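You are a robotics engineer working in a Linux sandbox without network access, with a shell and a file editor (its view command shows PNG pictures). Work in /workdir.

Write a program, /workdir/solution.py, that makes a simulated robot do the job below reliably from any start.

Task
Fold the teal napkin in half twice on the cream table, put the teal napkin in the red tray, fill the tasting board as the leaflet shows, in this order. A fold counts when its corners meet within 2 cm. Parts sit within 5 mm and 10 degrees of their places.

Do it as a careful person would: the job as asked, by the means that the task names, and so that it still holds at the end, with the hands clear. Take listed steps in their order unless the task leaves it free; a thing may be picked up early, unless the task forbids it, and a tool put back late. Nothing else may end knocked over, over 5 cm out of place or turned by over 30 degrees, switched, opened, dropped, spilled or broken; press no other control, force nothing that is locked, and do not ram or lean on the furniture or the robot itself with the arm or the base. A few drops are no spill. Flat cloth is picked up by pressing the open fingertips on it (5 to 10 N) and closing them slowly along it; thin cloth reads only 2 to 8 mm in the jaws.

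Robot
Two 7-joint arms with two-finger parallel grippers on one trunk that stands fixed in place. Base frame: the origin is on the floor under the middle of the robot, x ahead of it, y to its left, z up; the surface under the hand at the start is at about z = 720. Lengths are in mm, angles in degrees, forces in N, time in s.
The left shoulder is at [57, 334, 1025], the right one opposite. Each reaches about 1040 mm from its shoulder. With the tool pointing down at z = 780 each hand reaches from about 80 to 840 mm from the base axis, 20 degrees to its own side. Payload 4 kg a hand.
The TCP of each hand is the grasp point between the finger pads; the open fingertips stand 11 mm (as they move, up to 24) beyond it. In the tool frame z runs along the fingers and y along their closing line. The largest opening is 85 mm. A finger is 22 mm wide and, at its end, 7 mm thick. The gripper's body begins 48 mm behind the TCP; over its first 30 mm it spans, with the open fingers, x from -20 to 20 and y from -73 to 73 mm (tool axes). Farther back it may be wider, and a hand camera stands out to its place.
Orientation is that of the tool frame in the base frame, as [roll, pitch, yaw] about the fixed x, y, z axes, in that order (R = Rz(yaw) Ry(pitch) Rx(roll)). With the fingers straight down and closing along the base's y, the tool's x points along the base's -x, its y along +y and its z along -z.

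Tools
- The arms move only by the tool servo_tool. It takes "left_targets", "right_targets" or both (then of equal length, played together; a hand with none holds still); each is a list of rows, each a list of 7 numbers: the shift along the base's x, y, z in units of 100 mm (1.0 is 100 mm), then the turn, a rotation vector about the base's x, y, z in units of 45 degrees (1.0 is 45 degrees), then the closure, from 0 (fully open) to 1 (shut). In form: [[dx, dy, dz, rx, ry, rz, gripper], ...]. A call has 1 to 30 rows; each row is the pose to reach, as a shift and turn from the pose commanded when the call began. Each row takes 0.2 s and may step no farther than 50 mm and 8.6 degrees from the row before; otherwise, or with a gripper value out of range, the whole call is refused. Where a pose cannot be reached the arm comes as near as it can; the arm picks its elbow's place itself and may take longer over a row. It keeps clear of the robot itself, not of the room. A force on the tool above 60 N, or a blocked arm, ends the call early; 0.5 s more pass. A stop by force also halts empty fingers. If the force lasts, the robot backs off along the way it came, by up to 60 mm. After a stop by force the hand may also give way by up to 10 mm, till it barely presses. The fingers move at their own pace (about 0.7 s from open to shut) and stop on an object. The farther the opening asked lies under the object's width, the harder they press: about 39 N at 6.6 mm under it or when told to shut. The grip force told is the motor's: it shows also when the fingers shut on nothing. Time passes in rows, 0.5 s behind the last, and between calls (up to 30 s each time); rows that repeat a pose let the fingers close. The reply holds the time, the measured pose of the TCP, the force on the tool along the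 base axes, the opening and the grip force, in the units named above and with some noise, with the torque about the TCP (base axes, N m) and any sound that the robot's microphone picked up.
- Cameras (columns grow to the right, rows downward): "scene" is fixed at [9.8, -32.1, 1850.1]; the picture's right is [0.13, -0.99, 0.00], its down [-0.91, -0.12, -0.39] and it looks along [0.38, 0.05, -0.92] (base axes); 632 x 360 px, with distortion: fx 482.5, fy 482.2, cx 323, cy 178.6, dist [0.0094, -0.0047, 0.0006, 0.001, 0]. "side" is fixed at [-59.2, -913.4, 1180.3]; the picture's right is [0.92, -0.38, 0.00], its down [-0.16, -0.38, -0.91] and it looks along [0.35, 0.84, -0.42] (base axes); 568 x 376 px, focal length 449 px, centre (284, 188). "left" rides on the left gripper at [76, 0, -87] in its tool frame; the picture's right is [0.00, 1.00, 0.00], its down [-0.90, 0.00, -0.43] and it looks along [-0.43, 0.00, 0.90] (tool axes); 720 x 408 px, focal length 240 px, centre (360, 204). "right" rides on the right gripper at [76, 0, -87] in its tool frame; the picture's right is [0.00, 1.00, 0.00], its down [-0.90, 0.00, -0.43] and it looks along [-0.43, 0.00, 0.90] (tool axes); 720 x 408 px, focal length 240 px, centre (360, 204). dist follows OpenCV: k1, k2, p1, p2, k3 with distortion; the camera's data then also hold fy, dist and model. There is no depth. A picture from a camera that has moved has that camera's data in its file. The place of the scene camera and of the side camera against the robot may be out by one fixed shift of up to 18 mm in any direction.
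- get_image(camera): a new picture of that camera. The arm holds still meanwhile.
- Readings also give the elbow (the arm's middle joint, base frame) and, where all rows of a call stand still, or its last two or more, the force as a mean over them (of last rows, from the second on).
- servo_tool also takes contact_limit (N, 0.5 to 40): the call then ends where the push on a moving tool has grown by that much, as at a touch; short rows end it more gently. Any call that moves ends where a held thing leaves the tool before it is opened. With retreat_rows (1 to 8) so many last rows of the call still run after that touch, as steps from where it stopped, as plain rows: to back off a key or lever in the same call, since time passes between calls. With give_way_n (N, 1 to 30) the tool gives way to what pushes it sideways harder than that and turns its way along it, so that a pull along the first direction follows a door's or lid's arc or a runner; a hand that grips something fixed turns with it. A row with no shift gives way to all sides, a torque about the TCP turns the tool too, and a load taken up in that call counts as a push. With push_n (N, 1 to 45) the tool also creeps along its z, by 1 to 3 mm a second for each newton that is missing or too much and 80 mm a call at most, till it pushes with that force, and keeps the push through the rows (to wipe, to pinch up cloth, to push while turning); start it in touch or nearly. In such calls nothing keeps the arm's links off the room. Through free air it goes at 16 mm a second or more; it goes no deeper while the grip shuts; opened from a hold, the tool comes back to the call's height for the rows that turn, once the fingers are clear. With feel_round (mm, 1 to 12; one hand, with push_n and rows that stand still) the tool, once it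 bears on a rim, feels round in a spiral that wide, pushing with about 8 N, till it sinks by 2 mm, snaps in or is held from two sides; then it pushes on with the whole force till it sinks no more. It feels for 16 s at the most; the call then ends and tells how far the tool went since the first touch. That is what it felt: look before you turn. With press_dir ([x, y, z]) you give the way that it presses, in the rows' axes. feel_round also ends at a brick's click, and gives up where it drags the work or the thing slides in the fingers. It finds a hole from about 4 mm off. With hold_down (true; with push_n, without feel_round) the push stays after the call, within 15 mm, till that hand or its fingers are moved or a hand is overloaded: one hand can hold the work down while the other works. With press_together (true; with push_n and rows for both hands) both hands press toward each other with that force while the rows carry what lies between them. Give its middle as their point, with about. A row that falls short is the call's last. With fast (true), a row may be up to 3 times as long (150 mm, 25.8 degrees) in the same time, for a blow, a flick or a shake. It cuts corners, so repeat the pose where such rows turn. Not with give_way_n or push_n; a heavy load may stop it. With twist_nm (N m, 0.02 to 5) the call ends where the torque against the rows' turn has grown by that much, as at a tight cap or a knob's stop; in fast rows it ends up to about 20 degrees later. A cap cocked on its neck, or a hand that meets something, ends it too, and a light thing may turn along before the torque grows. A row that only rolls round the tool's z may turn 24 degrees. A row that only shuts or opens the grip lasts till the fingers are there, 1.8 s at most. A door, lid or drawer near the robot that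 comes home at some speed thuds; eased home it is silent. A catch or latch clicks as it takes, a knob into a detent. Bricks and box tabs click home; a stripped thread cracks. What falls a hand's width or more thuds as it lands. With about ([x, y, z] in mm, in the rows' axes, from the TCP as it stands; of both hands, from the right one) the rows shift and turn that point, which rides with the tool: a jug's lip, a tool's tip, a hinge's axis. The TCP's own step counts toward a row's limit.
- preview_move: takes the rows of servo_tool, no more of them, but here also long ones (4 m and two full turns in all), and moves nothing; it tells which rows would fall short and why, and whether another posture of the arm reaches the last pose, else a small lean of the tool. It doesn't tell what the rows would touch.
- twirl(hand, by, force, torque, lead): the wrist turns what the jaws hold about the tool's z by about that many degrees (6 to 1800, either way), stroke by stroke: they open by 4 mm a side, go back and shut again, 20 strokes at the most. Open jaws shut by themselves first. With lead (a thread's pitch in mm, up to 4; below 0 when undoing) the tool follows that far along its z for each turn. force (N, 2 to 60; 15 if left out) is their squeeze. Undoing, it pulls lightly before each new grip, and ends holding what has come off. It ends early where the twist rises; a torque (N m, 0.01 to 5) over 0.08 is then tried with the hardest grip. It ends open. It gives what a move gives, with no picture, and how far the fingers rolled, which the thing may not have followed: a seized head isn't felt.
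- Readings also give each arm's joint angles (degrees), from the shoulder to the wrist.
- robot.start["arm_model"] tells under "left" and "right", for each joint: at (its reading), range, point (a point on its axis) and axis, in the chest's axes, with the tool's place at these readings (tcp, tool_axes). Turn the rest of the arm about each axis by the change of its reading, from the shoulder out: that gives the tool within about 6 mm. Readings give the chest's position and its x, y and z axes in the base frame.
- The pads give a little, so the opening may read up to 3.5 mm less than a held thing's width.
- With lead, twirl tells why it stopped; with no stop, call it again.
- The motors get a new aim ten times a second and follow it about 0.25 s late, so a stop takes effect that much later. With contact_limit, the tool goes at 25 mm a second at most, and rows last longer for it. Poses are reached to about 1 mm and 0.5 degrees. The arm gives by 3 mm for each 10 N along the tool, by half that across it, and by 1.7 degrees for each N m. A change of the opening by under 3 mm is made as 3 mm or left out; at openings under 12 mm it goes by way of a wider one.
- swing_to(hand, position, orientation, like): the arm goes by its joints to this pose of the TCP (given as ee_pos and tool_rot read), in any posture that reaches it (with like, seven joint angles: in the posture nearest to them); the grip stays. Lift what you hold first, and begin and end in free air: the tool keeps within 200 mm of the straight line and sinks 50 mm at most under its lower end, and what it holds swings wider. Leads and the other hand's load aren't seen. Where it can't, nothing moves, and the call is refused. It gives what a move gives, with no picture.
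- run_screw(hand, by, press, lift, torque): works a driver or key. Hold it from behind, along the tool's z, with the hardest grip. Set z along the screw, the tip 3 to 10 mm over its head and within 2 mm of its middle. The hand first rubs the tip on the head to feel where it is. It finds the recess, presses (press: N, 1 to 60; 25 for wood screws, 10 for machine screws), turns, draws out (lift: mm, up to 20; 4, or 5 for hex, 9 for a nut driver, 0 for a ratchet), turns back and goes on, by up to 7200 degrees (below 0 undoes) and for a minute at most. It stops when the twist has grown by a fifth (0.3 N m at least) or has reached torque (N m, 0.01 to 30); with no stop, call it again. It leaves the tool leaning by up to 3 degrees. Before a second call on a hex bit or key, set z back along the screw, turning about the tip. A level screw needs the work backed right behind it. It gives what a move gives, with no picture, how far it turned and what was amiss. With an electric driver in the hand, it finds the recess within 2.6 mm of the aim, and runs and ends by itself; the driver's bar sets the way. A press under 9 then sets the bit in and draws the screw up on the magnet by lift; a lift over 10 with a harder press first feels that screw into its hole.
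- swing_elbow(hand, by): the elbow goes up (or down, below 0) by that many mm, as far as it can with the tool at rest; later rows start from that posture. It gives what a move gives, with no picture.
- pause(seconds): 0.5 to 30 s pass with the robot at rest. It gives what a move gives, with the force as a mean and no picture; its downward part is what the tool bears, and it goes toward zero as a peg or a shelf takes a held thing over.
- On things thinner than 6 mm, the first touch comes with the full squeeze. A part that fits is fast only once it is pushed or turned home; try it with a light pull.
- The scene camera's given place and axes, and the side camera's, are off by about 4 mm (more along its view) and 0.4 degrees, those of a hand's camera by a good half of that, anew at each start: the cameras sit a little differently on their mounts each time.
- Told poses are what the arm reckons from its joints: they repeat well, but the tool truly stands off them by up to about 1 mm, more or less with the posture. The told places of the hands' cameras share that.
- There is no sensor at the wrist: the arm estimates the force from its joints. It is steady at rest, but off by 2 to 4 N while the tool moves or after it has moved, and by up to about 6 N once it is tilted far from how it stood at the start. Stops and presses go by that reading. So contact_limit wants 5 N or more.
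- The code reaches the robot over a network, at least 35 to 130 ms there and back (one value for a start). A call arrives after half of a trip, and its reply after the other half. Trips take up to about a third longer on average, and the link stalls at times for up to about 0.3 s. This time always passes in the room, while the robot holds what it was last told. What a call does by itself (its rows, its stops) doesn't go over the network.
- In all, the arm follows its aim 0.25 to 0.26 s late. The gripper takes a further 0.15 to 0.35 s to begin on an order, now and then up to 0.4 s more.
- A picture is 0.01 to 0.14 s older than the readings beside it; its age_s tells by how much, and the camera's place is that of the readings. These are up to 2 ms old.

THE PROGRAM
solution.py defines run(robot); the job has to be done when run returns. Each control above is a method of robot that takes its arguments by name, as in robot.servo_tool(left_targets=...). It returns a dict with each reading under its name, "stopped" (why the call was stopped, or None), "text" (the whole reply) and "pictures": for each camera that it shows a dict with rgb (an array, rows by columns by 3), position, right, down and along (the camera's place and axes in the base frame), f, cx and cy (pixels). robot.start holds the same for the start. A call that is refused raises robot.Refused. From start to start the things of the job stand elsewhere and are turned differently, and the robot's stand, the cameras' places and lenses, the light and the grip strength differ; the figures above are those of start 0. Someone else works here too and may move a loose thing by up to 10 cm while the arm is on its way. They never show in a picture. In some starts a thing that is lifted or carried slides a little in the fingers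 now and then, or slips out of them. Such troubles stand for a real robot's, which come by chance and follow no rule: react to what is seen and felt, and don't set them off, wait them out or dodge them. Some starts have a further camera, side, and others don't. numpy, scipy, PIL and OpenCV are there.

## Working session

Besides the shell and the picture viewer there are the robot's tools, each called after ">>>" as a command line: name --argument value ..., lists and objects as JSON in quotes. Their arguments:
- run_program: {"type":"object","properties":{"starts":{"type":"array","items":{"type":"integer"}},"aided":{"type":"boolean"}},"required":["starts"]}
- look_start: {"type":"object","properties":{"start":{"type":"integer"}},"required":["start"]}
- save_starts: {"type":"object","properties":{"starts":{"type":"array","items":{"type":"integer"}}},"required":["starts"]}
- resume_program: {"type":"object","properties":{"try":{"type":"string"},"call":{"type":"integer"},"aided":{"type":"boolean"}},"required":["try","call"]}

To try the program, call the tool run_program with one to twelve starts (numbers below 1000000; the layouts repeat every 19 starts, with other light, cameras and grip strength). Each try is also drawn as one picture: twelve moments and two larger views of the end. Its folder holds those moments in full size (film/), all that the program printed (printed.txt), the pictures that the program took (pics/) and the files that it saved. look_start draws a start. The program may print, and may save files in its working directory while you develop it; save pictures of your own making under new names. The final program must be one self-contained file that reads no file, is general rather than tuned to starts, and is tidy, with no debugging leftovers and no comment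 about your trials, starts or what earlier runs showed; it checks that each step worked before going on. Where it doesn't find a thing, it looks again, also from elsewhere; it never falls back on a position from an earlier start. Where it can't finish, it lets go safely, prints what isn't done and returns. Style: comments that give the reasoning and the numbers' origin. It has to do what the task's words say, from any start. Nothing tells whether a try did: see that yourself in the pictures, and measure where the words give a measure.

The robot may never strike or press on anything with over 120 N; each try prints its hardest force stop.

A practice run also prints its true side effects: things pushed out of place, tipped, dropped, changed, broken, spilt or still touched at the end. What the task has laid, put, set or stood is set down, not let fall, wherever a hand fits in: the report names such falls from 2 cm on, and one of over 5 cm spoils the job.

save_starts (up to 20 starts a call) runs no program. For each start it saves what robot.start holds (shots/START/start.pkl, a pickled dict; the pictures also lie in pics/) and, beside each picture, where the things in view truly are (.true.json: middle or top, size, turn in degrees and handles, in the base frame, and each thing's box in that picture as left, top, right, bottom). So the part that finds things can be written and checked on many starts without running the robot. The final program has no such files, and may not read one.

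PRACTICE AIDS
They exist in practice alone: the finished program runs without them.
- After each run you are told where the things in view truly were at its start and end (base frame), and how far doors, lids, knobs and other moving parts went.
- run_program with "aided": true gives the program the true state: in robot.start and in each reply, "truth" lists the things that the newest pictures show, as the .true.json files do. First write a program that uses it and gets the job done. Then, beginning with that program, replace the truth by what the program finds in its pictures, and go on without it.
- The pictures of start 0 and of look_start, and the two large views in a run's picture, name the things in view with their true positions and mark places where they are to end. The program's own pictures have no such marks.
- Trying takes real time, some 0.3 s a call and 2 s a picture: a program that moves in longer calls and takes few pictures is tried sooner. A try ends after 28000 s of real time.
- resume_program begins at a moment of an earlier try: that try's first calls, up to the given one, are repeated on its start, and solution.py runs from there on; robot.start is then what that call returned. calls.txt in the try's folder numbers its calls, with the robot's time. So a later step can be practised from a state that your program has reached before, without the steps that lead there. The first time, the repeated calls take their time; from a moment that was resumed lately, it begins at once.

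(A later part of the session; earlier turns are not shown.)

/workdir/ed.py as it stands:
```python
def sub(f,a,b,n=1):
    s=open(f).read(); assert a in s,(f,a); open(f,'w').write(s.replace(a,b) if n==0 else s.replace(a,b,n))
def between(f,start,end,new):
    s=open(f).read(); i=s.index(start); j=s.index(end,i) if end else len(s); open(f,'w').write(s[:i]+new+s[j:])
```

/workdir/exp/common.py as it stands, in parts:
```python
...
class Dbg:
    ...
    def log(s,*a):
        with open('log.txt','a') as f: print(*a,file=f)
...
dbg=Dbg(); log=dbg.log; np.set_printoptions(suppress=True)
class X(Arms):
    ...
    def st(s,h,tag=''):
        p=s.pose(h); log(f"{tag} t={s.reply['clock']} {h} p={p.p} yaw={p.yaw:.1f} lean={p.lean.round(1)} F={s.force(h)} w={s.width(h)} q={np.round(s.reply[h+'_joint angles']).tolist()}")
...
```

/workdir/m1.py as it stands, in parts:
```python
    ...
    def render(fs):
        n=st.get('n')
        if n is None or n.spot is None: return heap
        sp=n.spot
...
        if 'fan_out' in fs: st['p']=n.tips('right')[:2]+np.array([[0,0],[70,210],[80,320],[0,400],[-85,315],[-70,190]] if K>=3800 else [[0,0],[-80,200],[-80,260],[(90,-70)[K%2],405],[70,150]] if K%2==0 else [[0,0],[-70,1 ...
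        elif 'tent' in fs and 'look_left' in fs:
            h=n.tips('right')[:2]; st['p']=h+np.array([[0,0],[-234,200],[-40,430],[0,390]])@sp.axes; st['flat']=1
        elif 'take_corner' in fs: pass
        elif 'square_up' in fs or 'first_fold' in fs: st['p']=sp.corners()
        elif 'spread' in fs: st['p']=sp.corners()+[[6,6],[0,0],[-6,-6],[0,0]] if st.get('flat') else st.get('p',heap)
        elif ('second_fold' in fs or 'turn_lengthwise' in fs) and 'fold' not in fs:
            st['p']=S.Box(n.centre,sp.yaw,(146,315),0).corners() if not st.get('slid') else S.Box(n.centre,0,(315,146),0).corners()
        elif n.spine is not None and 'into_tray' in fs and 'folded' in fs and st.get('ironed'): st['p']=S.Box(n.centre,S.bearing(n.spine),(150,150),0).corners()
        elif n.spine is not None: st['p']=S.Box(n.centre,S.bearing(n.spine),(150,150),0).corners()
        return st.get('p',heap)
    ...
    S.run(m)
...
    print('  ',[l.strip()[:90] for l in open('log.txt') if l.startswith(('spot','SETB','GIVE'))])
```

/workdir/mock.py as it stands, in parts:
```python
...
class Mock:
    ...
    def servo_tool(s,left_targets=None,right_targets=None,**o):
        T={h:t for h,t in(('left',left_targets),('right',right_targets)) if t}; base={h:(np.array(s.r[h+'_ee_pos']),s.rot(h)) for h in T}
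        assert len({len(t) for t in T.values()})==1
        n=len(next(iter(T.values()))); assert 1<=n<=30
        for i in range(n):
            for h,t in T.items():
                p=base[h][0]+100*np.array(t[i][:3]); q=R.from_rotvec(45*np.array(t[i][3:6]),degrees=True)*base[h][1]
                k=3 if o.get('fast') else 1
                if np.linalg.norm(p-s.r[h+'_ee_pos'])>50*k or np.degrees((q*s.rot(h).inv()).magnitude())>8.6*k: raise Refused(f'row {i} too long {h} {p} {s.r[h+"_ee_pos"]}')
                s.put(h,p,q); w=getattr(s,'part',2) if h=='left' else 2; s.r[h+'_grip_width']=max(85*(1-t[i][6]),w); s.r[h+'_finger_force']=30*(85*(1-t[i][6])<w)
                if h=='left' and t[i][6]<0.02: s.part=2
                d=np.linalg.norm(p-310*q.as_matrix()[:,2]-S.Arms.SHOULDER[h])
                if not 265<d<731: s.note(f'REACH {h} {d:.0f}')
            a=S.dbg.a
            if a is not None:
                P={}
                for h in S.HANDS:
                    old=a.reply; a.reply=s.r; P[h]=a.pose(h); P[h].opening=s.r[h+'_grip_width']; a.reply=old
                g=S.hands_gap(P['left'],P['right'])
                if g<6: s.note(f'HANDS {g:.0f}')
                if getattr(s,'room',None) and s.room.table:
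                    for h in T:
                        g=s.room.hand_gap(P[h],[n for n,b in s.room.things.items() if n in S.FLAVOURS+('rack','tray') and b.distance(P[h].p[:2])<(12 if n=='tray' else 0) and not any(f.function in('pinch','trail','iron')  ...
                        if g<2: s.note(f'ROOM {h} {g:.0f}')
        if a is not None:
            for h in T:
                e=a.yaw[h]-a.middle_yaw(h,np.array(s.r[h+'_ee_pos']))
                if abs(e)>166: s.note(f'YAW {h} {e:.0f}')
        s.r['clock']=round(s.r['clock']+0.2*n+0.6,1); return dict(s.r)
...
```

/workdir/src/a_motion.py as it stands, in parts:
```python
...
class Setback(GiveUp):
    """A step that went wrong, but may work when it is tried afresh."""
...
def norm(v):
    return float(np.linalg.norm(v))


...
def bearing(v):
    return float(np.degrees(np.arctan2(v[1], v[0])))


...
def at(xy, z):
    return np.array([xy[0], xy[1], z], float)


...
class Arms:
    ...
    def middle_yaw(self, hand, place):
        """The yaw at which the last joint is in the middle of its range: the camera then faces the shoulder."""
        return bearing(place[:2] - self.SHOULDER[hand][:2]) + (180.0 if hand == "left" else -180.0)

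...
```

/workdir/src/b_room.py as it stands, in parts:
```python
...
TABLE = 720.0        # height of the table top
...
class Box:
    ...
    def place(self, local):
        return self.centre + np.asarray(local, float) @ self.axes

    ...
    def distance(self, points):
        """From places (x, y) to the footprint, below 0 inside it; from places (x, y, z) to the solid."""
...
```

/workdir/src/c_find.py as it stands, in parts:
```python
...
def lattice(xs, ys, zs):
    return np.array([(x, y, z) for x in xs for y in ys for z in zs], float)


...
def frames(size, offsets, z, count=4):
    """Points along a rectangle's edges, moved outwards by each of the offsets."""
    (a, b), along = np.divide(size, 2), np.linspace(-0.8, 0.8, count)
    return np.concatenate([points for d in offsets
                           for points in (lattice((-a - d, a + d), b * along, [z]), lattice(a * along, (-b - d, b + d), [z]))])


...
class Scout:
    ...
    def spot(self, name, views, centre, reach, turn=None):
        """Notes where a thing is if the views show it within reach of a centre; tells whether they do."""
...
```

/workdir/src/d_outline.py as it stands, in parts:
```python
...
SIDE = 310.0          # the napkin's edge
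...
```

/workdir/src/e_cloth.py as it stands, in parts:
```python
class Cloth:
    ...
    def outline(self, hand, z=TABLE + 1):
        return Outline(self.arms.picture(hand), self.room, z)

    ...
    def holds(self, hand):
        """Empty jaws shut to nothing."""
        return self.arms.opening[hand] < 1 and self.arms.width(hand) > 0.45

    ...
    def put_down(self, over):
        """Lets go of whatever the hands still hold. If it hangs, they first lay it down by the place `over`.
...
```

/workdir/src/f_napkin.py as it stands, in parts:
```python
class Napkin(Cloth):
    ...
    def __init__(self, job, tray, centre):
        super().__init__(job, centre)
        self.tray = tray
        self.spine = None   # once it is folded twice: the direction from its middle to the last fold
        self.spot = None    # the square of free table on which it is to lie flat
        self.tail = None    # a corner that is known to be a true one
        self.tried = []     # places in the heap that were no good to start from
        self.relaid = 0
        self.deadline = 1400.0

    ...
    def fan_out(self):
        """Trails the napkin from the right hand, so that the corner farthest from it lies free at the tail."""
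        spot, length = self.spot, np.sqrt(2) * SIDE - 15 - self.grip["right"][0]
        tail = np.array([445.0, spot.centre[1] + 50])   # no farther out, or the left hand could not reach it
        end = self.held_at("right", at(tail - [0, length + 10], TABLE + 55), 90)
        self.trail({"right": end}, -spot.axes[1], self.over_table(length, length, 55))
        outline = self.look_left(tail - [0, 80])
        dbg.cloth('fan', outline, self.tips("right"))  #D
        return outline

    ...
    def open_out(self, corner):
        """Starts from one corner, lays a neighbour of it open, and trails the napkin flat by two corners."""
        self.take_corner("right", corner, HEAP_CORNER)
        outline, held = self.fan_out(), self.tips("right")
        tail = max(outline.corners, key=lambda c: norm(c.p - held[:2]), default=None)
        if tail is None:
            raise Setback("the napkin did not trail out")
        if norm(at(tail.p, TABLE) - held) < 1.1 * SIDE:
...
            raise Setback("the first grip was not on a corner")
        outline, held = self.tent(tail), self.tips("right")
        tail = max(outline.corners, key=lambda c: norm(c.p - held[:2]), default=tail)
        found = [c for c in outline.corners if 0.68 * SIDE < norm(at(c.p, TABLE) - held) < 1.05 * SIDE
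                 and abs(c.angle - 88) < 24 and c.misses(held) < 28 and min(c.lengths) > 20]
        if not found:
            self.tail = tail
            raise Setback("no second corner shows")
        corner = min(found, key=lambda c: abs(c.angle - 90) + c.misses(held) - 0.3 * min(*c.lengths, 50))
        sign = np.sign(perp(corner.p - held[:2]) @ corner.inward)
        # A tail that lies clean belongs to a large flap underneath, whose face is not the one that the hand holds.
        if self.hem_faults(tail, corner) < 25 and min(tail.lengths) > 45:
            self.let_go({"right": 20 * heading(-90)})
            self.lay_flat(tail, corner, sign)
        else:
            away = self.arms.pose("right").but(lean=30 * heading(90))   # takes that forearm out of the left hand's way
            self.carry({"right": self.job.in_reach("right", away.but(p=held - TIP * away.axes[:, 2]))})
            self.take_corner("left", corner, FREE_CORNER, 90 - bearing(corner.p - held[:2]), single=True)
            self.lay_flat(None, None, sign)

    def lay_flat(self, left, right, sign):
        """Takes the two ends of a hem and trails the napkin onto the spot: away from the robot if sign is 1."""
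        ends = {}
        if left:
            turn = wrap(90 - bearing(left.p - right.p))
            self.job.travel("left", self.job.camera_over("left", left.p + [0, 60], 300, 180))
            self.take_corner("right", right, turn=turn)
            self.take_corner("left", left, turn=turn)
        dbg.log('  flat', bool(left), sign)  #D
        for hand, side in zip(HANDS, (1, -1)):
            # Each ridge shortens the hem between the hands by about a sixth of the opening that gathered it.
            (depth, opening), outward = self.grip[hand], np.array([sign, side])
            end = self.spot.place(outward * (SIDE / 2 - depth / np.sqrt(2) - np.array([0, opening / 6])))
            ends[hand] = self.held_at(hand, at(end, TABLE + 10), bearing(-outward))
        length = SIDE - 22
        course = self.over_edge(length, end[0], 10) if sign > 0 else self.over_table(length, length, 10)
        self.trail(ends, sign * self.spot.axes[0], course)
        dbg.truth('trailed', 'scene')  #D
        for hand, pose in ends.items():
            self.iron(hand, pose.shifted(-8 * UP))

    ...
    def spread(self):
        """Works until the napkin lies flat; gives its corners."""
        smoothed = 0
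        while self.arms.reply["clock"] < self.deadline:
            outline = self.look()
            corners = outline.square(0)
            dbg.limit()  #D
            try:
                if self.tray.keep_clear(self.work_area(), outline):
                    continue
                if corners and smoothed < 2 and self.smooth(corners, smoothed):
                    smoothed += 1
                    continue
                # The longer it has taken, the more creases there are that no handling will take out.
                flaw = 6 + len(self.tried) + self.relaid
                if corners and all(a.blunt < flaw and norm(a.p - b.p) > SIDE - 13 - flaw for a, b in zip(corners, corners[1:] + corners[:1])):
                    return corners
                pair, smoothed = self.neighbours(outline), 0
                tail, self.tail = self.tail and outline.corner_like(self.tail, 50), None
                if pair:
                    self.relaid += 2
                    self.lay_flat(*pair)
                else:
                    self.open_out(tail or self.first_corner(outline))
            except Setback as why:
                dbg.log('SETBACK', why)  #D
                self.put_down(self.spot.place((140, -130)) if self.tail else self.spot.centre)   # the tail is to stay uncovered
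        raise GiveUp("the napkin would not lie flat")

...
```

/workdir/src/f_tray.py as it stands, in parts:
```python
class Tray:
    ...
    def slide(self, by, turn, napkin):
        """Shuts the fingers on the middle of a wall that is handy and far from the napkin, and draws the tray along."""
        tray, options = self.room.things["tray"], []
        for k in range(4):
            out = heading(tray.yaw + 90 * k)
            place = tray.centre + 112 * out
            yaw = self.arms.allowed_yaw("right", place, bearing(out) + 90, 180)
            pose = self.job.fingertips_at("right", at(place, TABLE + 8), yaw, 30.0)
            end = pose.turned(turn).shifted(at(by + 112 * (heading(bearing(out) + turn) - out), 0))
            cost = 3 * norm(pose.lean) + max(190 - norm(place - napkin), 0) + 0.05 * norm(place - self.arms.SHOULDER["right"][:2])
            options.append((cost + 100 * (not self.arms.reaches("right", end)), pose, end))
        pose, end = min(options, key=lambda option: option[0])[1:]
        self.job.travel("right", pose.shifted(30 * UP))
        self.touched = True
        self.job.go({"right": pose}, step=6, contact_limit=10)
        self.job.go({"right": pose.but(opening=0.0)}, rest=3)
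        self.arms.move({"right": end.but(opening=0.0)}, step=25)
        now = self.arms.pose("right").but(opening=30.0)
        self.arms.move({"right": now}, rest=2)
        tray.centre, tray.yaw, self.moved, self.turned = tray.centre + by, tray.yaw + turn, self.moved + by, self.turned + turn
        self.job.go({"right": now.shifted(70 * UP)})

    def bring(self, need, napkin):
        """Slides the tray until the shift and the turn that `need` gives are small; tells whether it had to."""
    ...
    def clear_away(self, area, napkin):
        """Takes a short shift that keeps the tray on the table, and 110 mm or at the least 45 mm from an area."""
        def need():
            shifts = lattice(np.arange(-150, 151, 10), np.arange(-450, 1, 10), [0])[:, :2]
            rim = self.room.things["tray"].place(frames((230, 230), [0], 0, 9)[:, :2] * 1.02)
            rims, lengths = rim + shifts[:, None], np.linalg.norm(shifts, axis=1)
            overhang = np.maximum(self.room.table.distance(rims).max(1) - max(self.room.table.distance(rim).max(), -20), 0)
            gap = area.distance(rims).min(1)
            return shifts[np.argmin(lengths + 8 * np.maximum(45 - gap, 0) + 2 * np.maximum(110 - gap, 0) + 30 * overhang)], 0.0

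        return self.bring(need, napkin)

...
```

```bash
cd /workdir && python3 - <<'E'
from ed import *
sub('mock.py',"if g<12: s.note","if g<6: s.note")
sub('mock.py',"if not 265<d<728","if not 265<d<731")
sub('mock.py',"if abs(e)>163","if abs(e)>166")
sub('m1.py',"    print('  ',[l.strip()","    t=st['room'].things['tray']; n=st['n']; print('   edge',round(st['room'].near_edge),'tray',t.centre.round(),round(t.yaw),'cleared',st.get('tr'))\n    print('  ',[l.strip()")
sub('m1.py',"        sp=n.spot\n","        sp=n.spot\n        if 'first_fold' in fs or 'turn_lengthwise' in fs: st['tr']=st['room'].things['tray'].centre.round()\n")
E
(python3 m1.py 0 1 2 3 4 5 6 7 8 9 > /tmp/a.txt 2>&1 &  sleep 0; wait); python3 m1.py 10 11 12 13 14 15 16 17 18 >> /tmp/a.txt 2>&1; grep -v "job is done" /tmp/a.txt | tr '\n' ' ' | sed 's/start/\nstart/g; s/  */ /g' | cut -c1-330; tail -22 /tmp/mk_start0/log.txt | cut -c1-140
```

```text
start 0 REACH left 733 lay_over<fold<first_fold<action<retry edge 200 tray [ 384. -403.] 6 cleared [ 384. -543.] ['spot [ 450. -155.]'] 
start 1 REACH left 731 let_go<tent<open_out<spread<action REACH right 732 into_tray<retry<<lambda><attempt REACH right 732 lay_over<into_tray<retry<<lambda><attempt REACH right 734 travel<view<look<folded edge 350 tray [ 736. -493.] -39 cleared [ 766. -573.] ['spot [ 525. -175.]'] 
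start 2 ROOM right -5 slide<bring<clear_away<make_room<attempt REACH left 731 lay_over<fold<first_fold<action<retry edge 350 tray [ 677. -361.] 10 cleared [ 677. -451.] ['spot [525. -65.]'] 
start 3 edge 200 tray [ 440. -415.] -14 cleared [ 440. -545.] ['spot [ 450. -145.]'] 
start 4 edge 250 tray [ 434. -349.] -26 cleared [ 434. -469.] ['spot [ 450. -110.]'] 
start 5 edge 250 tray [ 421. -356.] 13 cleared [ 421. -466.] ['spot [450. -70.]'] 
start 6 edge 250 tray [ 622. -353.] -4 cleared [ 622. -413.] ['spot [450. -20.]'] 
start 7 edge 250 tray [ 553. -381.] -35 cleared [ 553. -481.] ['spot [450. -70.]'] 
start 8 REACH left 732 lay_over<fold<first_fold<action<retry edge 200 tray [ 481. -381.] 9 cleared [ 481. -581.] ['spot [ 450. -185.]'] 
start 9 ROOM left -2 travel<over<stand REACH left 733 lay_over<fold<first_fold<action<retry edge 350 tray [ 573. -335.] -31 cleared [ 573. -475.] ['spot [525. -70.]'] 
start 10 REACH left 731 let_go<tent<open_out<spread<action REACH right 732 into_tray<retry<<lambda><attempt REACH right 748 lay_over<into_tray<retry<<lambda><attempt REACH right 750 travel<view<look<folded edge 350 tray [ 741. -284.] -3 cleared [ 811. -544.] ['spot [ 525. -175.]'] 
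start 11 REACH left 733 lay_over<fold<first_fold<action<retry REACH right 733 lay_over<into_tray<retry<<lambda><attempt edge 300 tray [ 601. -329.] 11 cleared [ 641. -519.] ['spot [ 475. -135.]'] 
start 12 edge 200 tray [ 534. -298.] 3 cleared [ 554. -438.] ['spot [450. -55.]'] 
start 13 YAW right 172 slide<bring<clear_away<make_room<attempt YAW right 172 slide<bring<clear_away<make_room edge 200 tray [ 446. -395.] 36 cleared [ 446. -575.] ['spot [ 450. -165.]'] 
start 14 ROOM right -6 slide<bring<put_back<<lambda><attempt edge 200 tray [ 465. -477.] -16 cleared [ 465. -537.] ['spot [ 450. -135.]'] 
start 15 REACH left 732 lay_over<fold<first_fold<action<retry edge 200 tray [ 582. -417.] -17 cleared [ 582. -577.] ['spot [ 450. -180.]'] 
start 16 REACH right 733 lay_over<into_tray<retry<<lambda><attempt ROOM right 2 slide<bring<put_back<<lambda><attempt edge 300 tray [ 628. -392.] 22 cleared [ 698. -522.] ['spot [ 475. -150.]'] 
start 17 REACH left 732 lay_over<fold<first_fold<action<retry REACH right 733 lay_over<into_tray<retry<<lambda><attempt edge 350 tray [ 627. -420.] -12 cleared [ 627. -570.] ['spot [ 525. -170.]'] 
start 18 REACH left 733 lay_over<fold<first_fold<action<retry edge 250 tray [ 596. -350.] 24 cleared [ 686. -520.] ['spot [ 450. -155.]', 'SETBACK no hand can get at the napkin there'] 
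    area 0.23 True [150.7 149.1] [([327.0, -80.0], 90, [149.0, 149.0], 1), ([327.0, -230.0], 90, [148.0, 148.0], 1), ([477.0, -230.0], 90, [
DONE folding the napkin 352.2 22:29
  found tray 1.00 [ 686. -520.] err [  90. -170.] 0.0
358.2 #190 look [[484, 67, 721], [494, -44, 721], [479, -130, 721], [398, -29, 721]] d 111 87 129 129 x 197 97 top 777.0 open 0.23
    area 0.23 True [150.7 149.1] [([326.0, -80.0], 90, [149.0, 149.0], 1), ([326.0, -229.0], 90, [148.0, 148.0], 1), ([476.0, -229.0], 90, [
370.4 #197 look [[484, 67, 721], [494, -44, 721], [479, -130, 721], [398, -29, 721]] d 111 87 129 129 x 197 97 top 777.0 open 0.23
    area 0.23 True [150.8 150.4] [([316.0, -377.0], 90, [150.0, 147.0], 1), ([377.0, -514.0], 90, [149.0, 148.0], 1), ([513.0, -452.0], 92, 
370.4 #197 staged [[484, 67, 721], [494, -44, 721], [479, -130, 721], [398, -29, 721]] d 111 87 129 129 x 197 97 top 777.0 open 0.23
  turn -66 left 0 [ 1. -1.]
  pinch right [ 497.25026573 -446.86389342  734.59637341] -111 [-2.  1.] op 41.0 w 2 30
378.4 #203 spine [[484, 67, 721], [494, -44, 721], [479, -130, 721], [398, -29, 721]] d 111 87 129 129 x 197 97 top 777.0 open 0.23
382.2 #205 half [[484, 67, 721], [494, -44, 721], [479, -130, 721], [398, -29, 721]] d 111 87 129 129 x 197 97 top 777.0 open 0.23
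384.6 #207 drawn [[484, 67, 721], [494, -44, 721], [479, -130, 721], [398, -29, 721]] d 111 87 129 129 x 197 97 top 777.0 open 0.23
389.6 #211 look [[484, 67, 721], [494, -44, 721], [479, -130, 721], [398, -29, 721]] d 111 87 129 129 x 197 97 top 777.0 open 0.23
    area 0.23 True [150.8 150.4] [([587.0, -481.0], 90, [150.0, 147.0], 1), ([648.0, -618.0], 90, [149.0, 148.0], 1), ([783.0, -556.0], 92, 
DONE putting the napkin in the tray 389.6 22:29
  found tray 1.00 [ 686. -520.] err [  90. -170.] 0.0
  found tray 1.00 [ 596. -350.] err [0. 0.] 0.0
DONE putting the tray back 403.2 22:29
DONE clearing the left hand 403.2 22:29
DONE clearing the right hand 405.8 22:29
405.8 #223 END [[484, 67, 721], [494, -44, 721], [479, -130, 721], [398, -29, 721]] d 111 87 129 129 x 197 97 top 777.0 open 0.23
```

```bash
cd /workdir && python3 - <<'E'
from ed import *
f='src/f_tray.py'
sub(f,'bearing(out) + 90, 180)','bearing(out) + 90, 180, self.arms.middle_yaw("right", place) + 40)')
between(f,'        """Takes a short shift that keeps','        return self.bring(need, napkin)','''        """Takes a short shift that keeps the tray on the table, in easy reach, and 110 mm or at least 45 mm from an area."""
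        def need():
            tray, shifts = self.room.things["tray"], lattice(np.arange(-250, 151, 10), np.arange(-450, 1, 10), [0])[:, :2]
            rim = tray.place(frames((230, 230), [0], 0, 9)[:, :2] * 1.02)
            rims, far = rim + shifts[:, None], np.maximum(tray.centre[0] + shifts[:, 0] - 570, 0)
            overhang = np.maximum(self.room.table.distance(rims).max(1) - max(self.room.table.distance(rim).max(), -20), 0)
            gap = area.distance(rims).min(1)
            near = 4 * np.maximum(45 - gap, 0) + np.maximum(110 - gap, 0)
            return shifts[np.argmin(np.linalg.norm(shifts, axis=1) + 2 * (near + far) + 30 * overhang)], 0.0

''')
E
grep -n -B6 "no hand" /tmp/mk_start0/log.txt | cut -c1-220; grep -h -B5 "no hand" runs/057_start86/log.txt | cut -c1-250
```

```text
18-  found tray 1.00 [ 596. -350.] err [0. 0.] 0.0
19-  found tray 1.00 [ 686. -520.] err [  90. -170.] 0.0
20-DONE the whole job 50.4 22:26
21-DONE clearing the table 50.4 22:26
22-54.2 #35 look [[484, 67, 721], [494, -44, 721], [479, -130, 721], [398, -29, 721]] d 111 87 129 129 x 197 97 top 777.0 open 0.23
23-    area 0.19 True [131.2 185.5] [([389.0, -115.0], 89, [111.0, 115.0], 2), ([502.0, -105.0], 101, [96.0, 112.0], 1), ([451.0, 78.0], 75, [108.0, 111.0], 2)]
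24:SETBACK no hand can get at the napkin there
    area 0.23 True [232.3 165.9] [([597.0, -22.0], 76, [71.0, 58.0], 1), ([473.0, -159.0], 97, [113.0, 44.0], 5), ([546.0, -252.0], 111, [33.0, 39.0], 4), ([636.0, -249.0], 78, [84.0, 69.0], 4), ([654.0, -45.0], 99, [58.0, 64.0], 3)]
  pinch right [605.9 -35.7 744.4] -64 [0. 0.] op 34.0 w 1.9 27.2
91.2 #45 hang [[445, -111, 1162], [434, -16, 888], [461, -62, 756], [425, -113, 913]] d 290 142 169 250 x 409 101 top 1169.0 open 0.1
102.8 #49 fan [[445, -556, 783], [429, -270, 722], [487, -145, 721], [456, -329, 721]] d 293 138 187 236 x 418 65 top 789.0 open 0.42
    area 0.45 True [459.7 169.4] [([486.0, -147.0], 83, [174.0, 104.0], 2, 399), ([376.0, -285.0], 112, [49.0, 173.0], 3, 269), ([432.0, -601.0], 25, [23.0, 44.0], 1, 83)]
SETBACK no hand can get at the napkin there
```

```bash
cd /workdir && python3 - <<'E'
from ed import *
f='src/f_napkin.py'
sub(f,"spot.centre[1] + 50])","spot.centre[1] + 75])")
sub(f,"self.put_down(self.spot.place((140, -130)) if self.tail else self.spot.centre)   # the tail is to stay uncovered",'self.put_down(self.spot.place((0, 0) if self.holds("left") else (140, -130)))   # the tail is to stay uncovered')
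sub(f,'''        if norm(at(tail.p, TABLE) - held) < 1.1 * SIDE:
            self.tail = tail   # what the hand holds is no corner, but what hung lowest is one
''','''        self.tail = tail   # whatever the hand holds, what hung lowest is a corner
        if norm(at(tail.p, TABLE) - held) < 1.1 * SIDE:
''')
sub(f,'''        tail = max(outline.corners, key=lambda c: norm(c.p - held[:2]), default=tail)
''','''        tail = self.tail = max(outline.corners, key=lambda c: norm(c.p - held[:2]), default=tail)
''')
sub(f,'''            self.tail = tail
            raise Setback("no second''','''            raise Setback("no second''')
sub(f,'''        dbg.log('  flat', bool(left), sign)  #D
''','''        self.tail = None
        dbg.log('  flat', bool(left), sign)  #D
''')
E
./build.sh common e11; (python3 m1.py 1 10 13 > /tmp/a.txt 2>&1); grep -v "job is done" /tmp/a.txt | tr '\n' ' ' | sed 's/start/\nstart/g; s/  */ /g' | cut -c1-330
```

```text
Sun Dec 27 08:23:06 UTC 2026

start 1 REACH left 731 let_go<tent<open_out<spread<action edge 350 tray [ 736. -493.] -39 cleared [ 566. -593.] ['spot [ 525. -175.]'] 
start 10 REACH left 731 let_go<tent<open_out<spread<action REACH right 733 slide<slide<into_tray<retry edge 350 tray [ 741. -284.] -3 cleared [ 571. -544.] ['spot [ 525. -175.]'] 
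start 13 edge 200 tray [ 446. -395.] 36 cleared [ 446. -575.] ['spot [ 450. -165.]'] 
```

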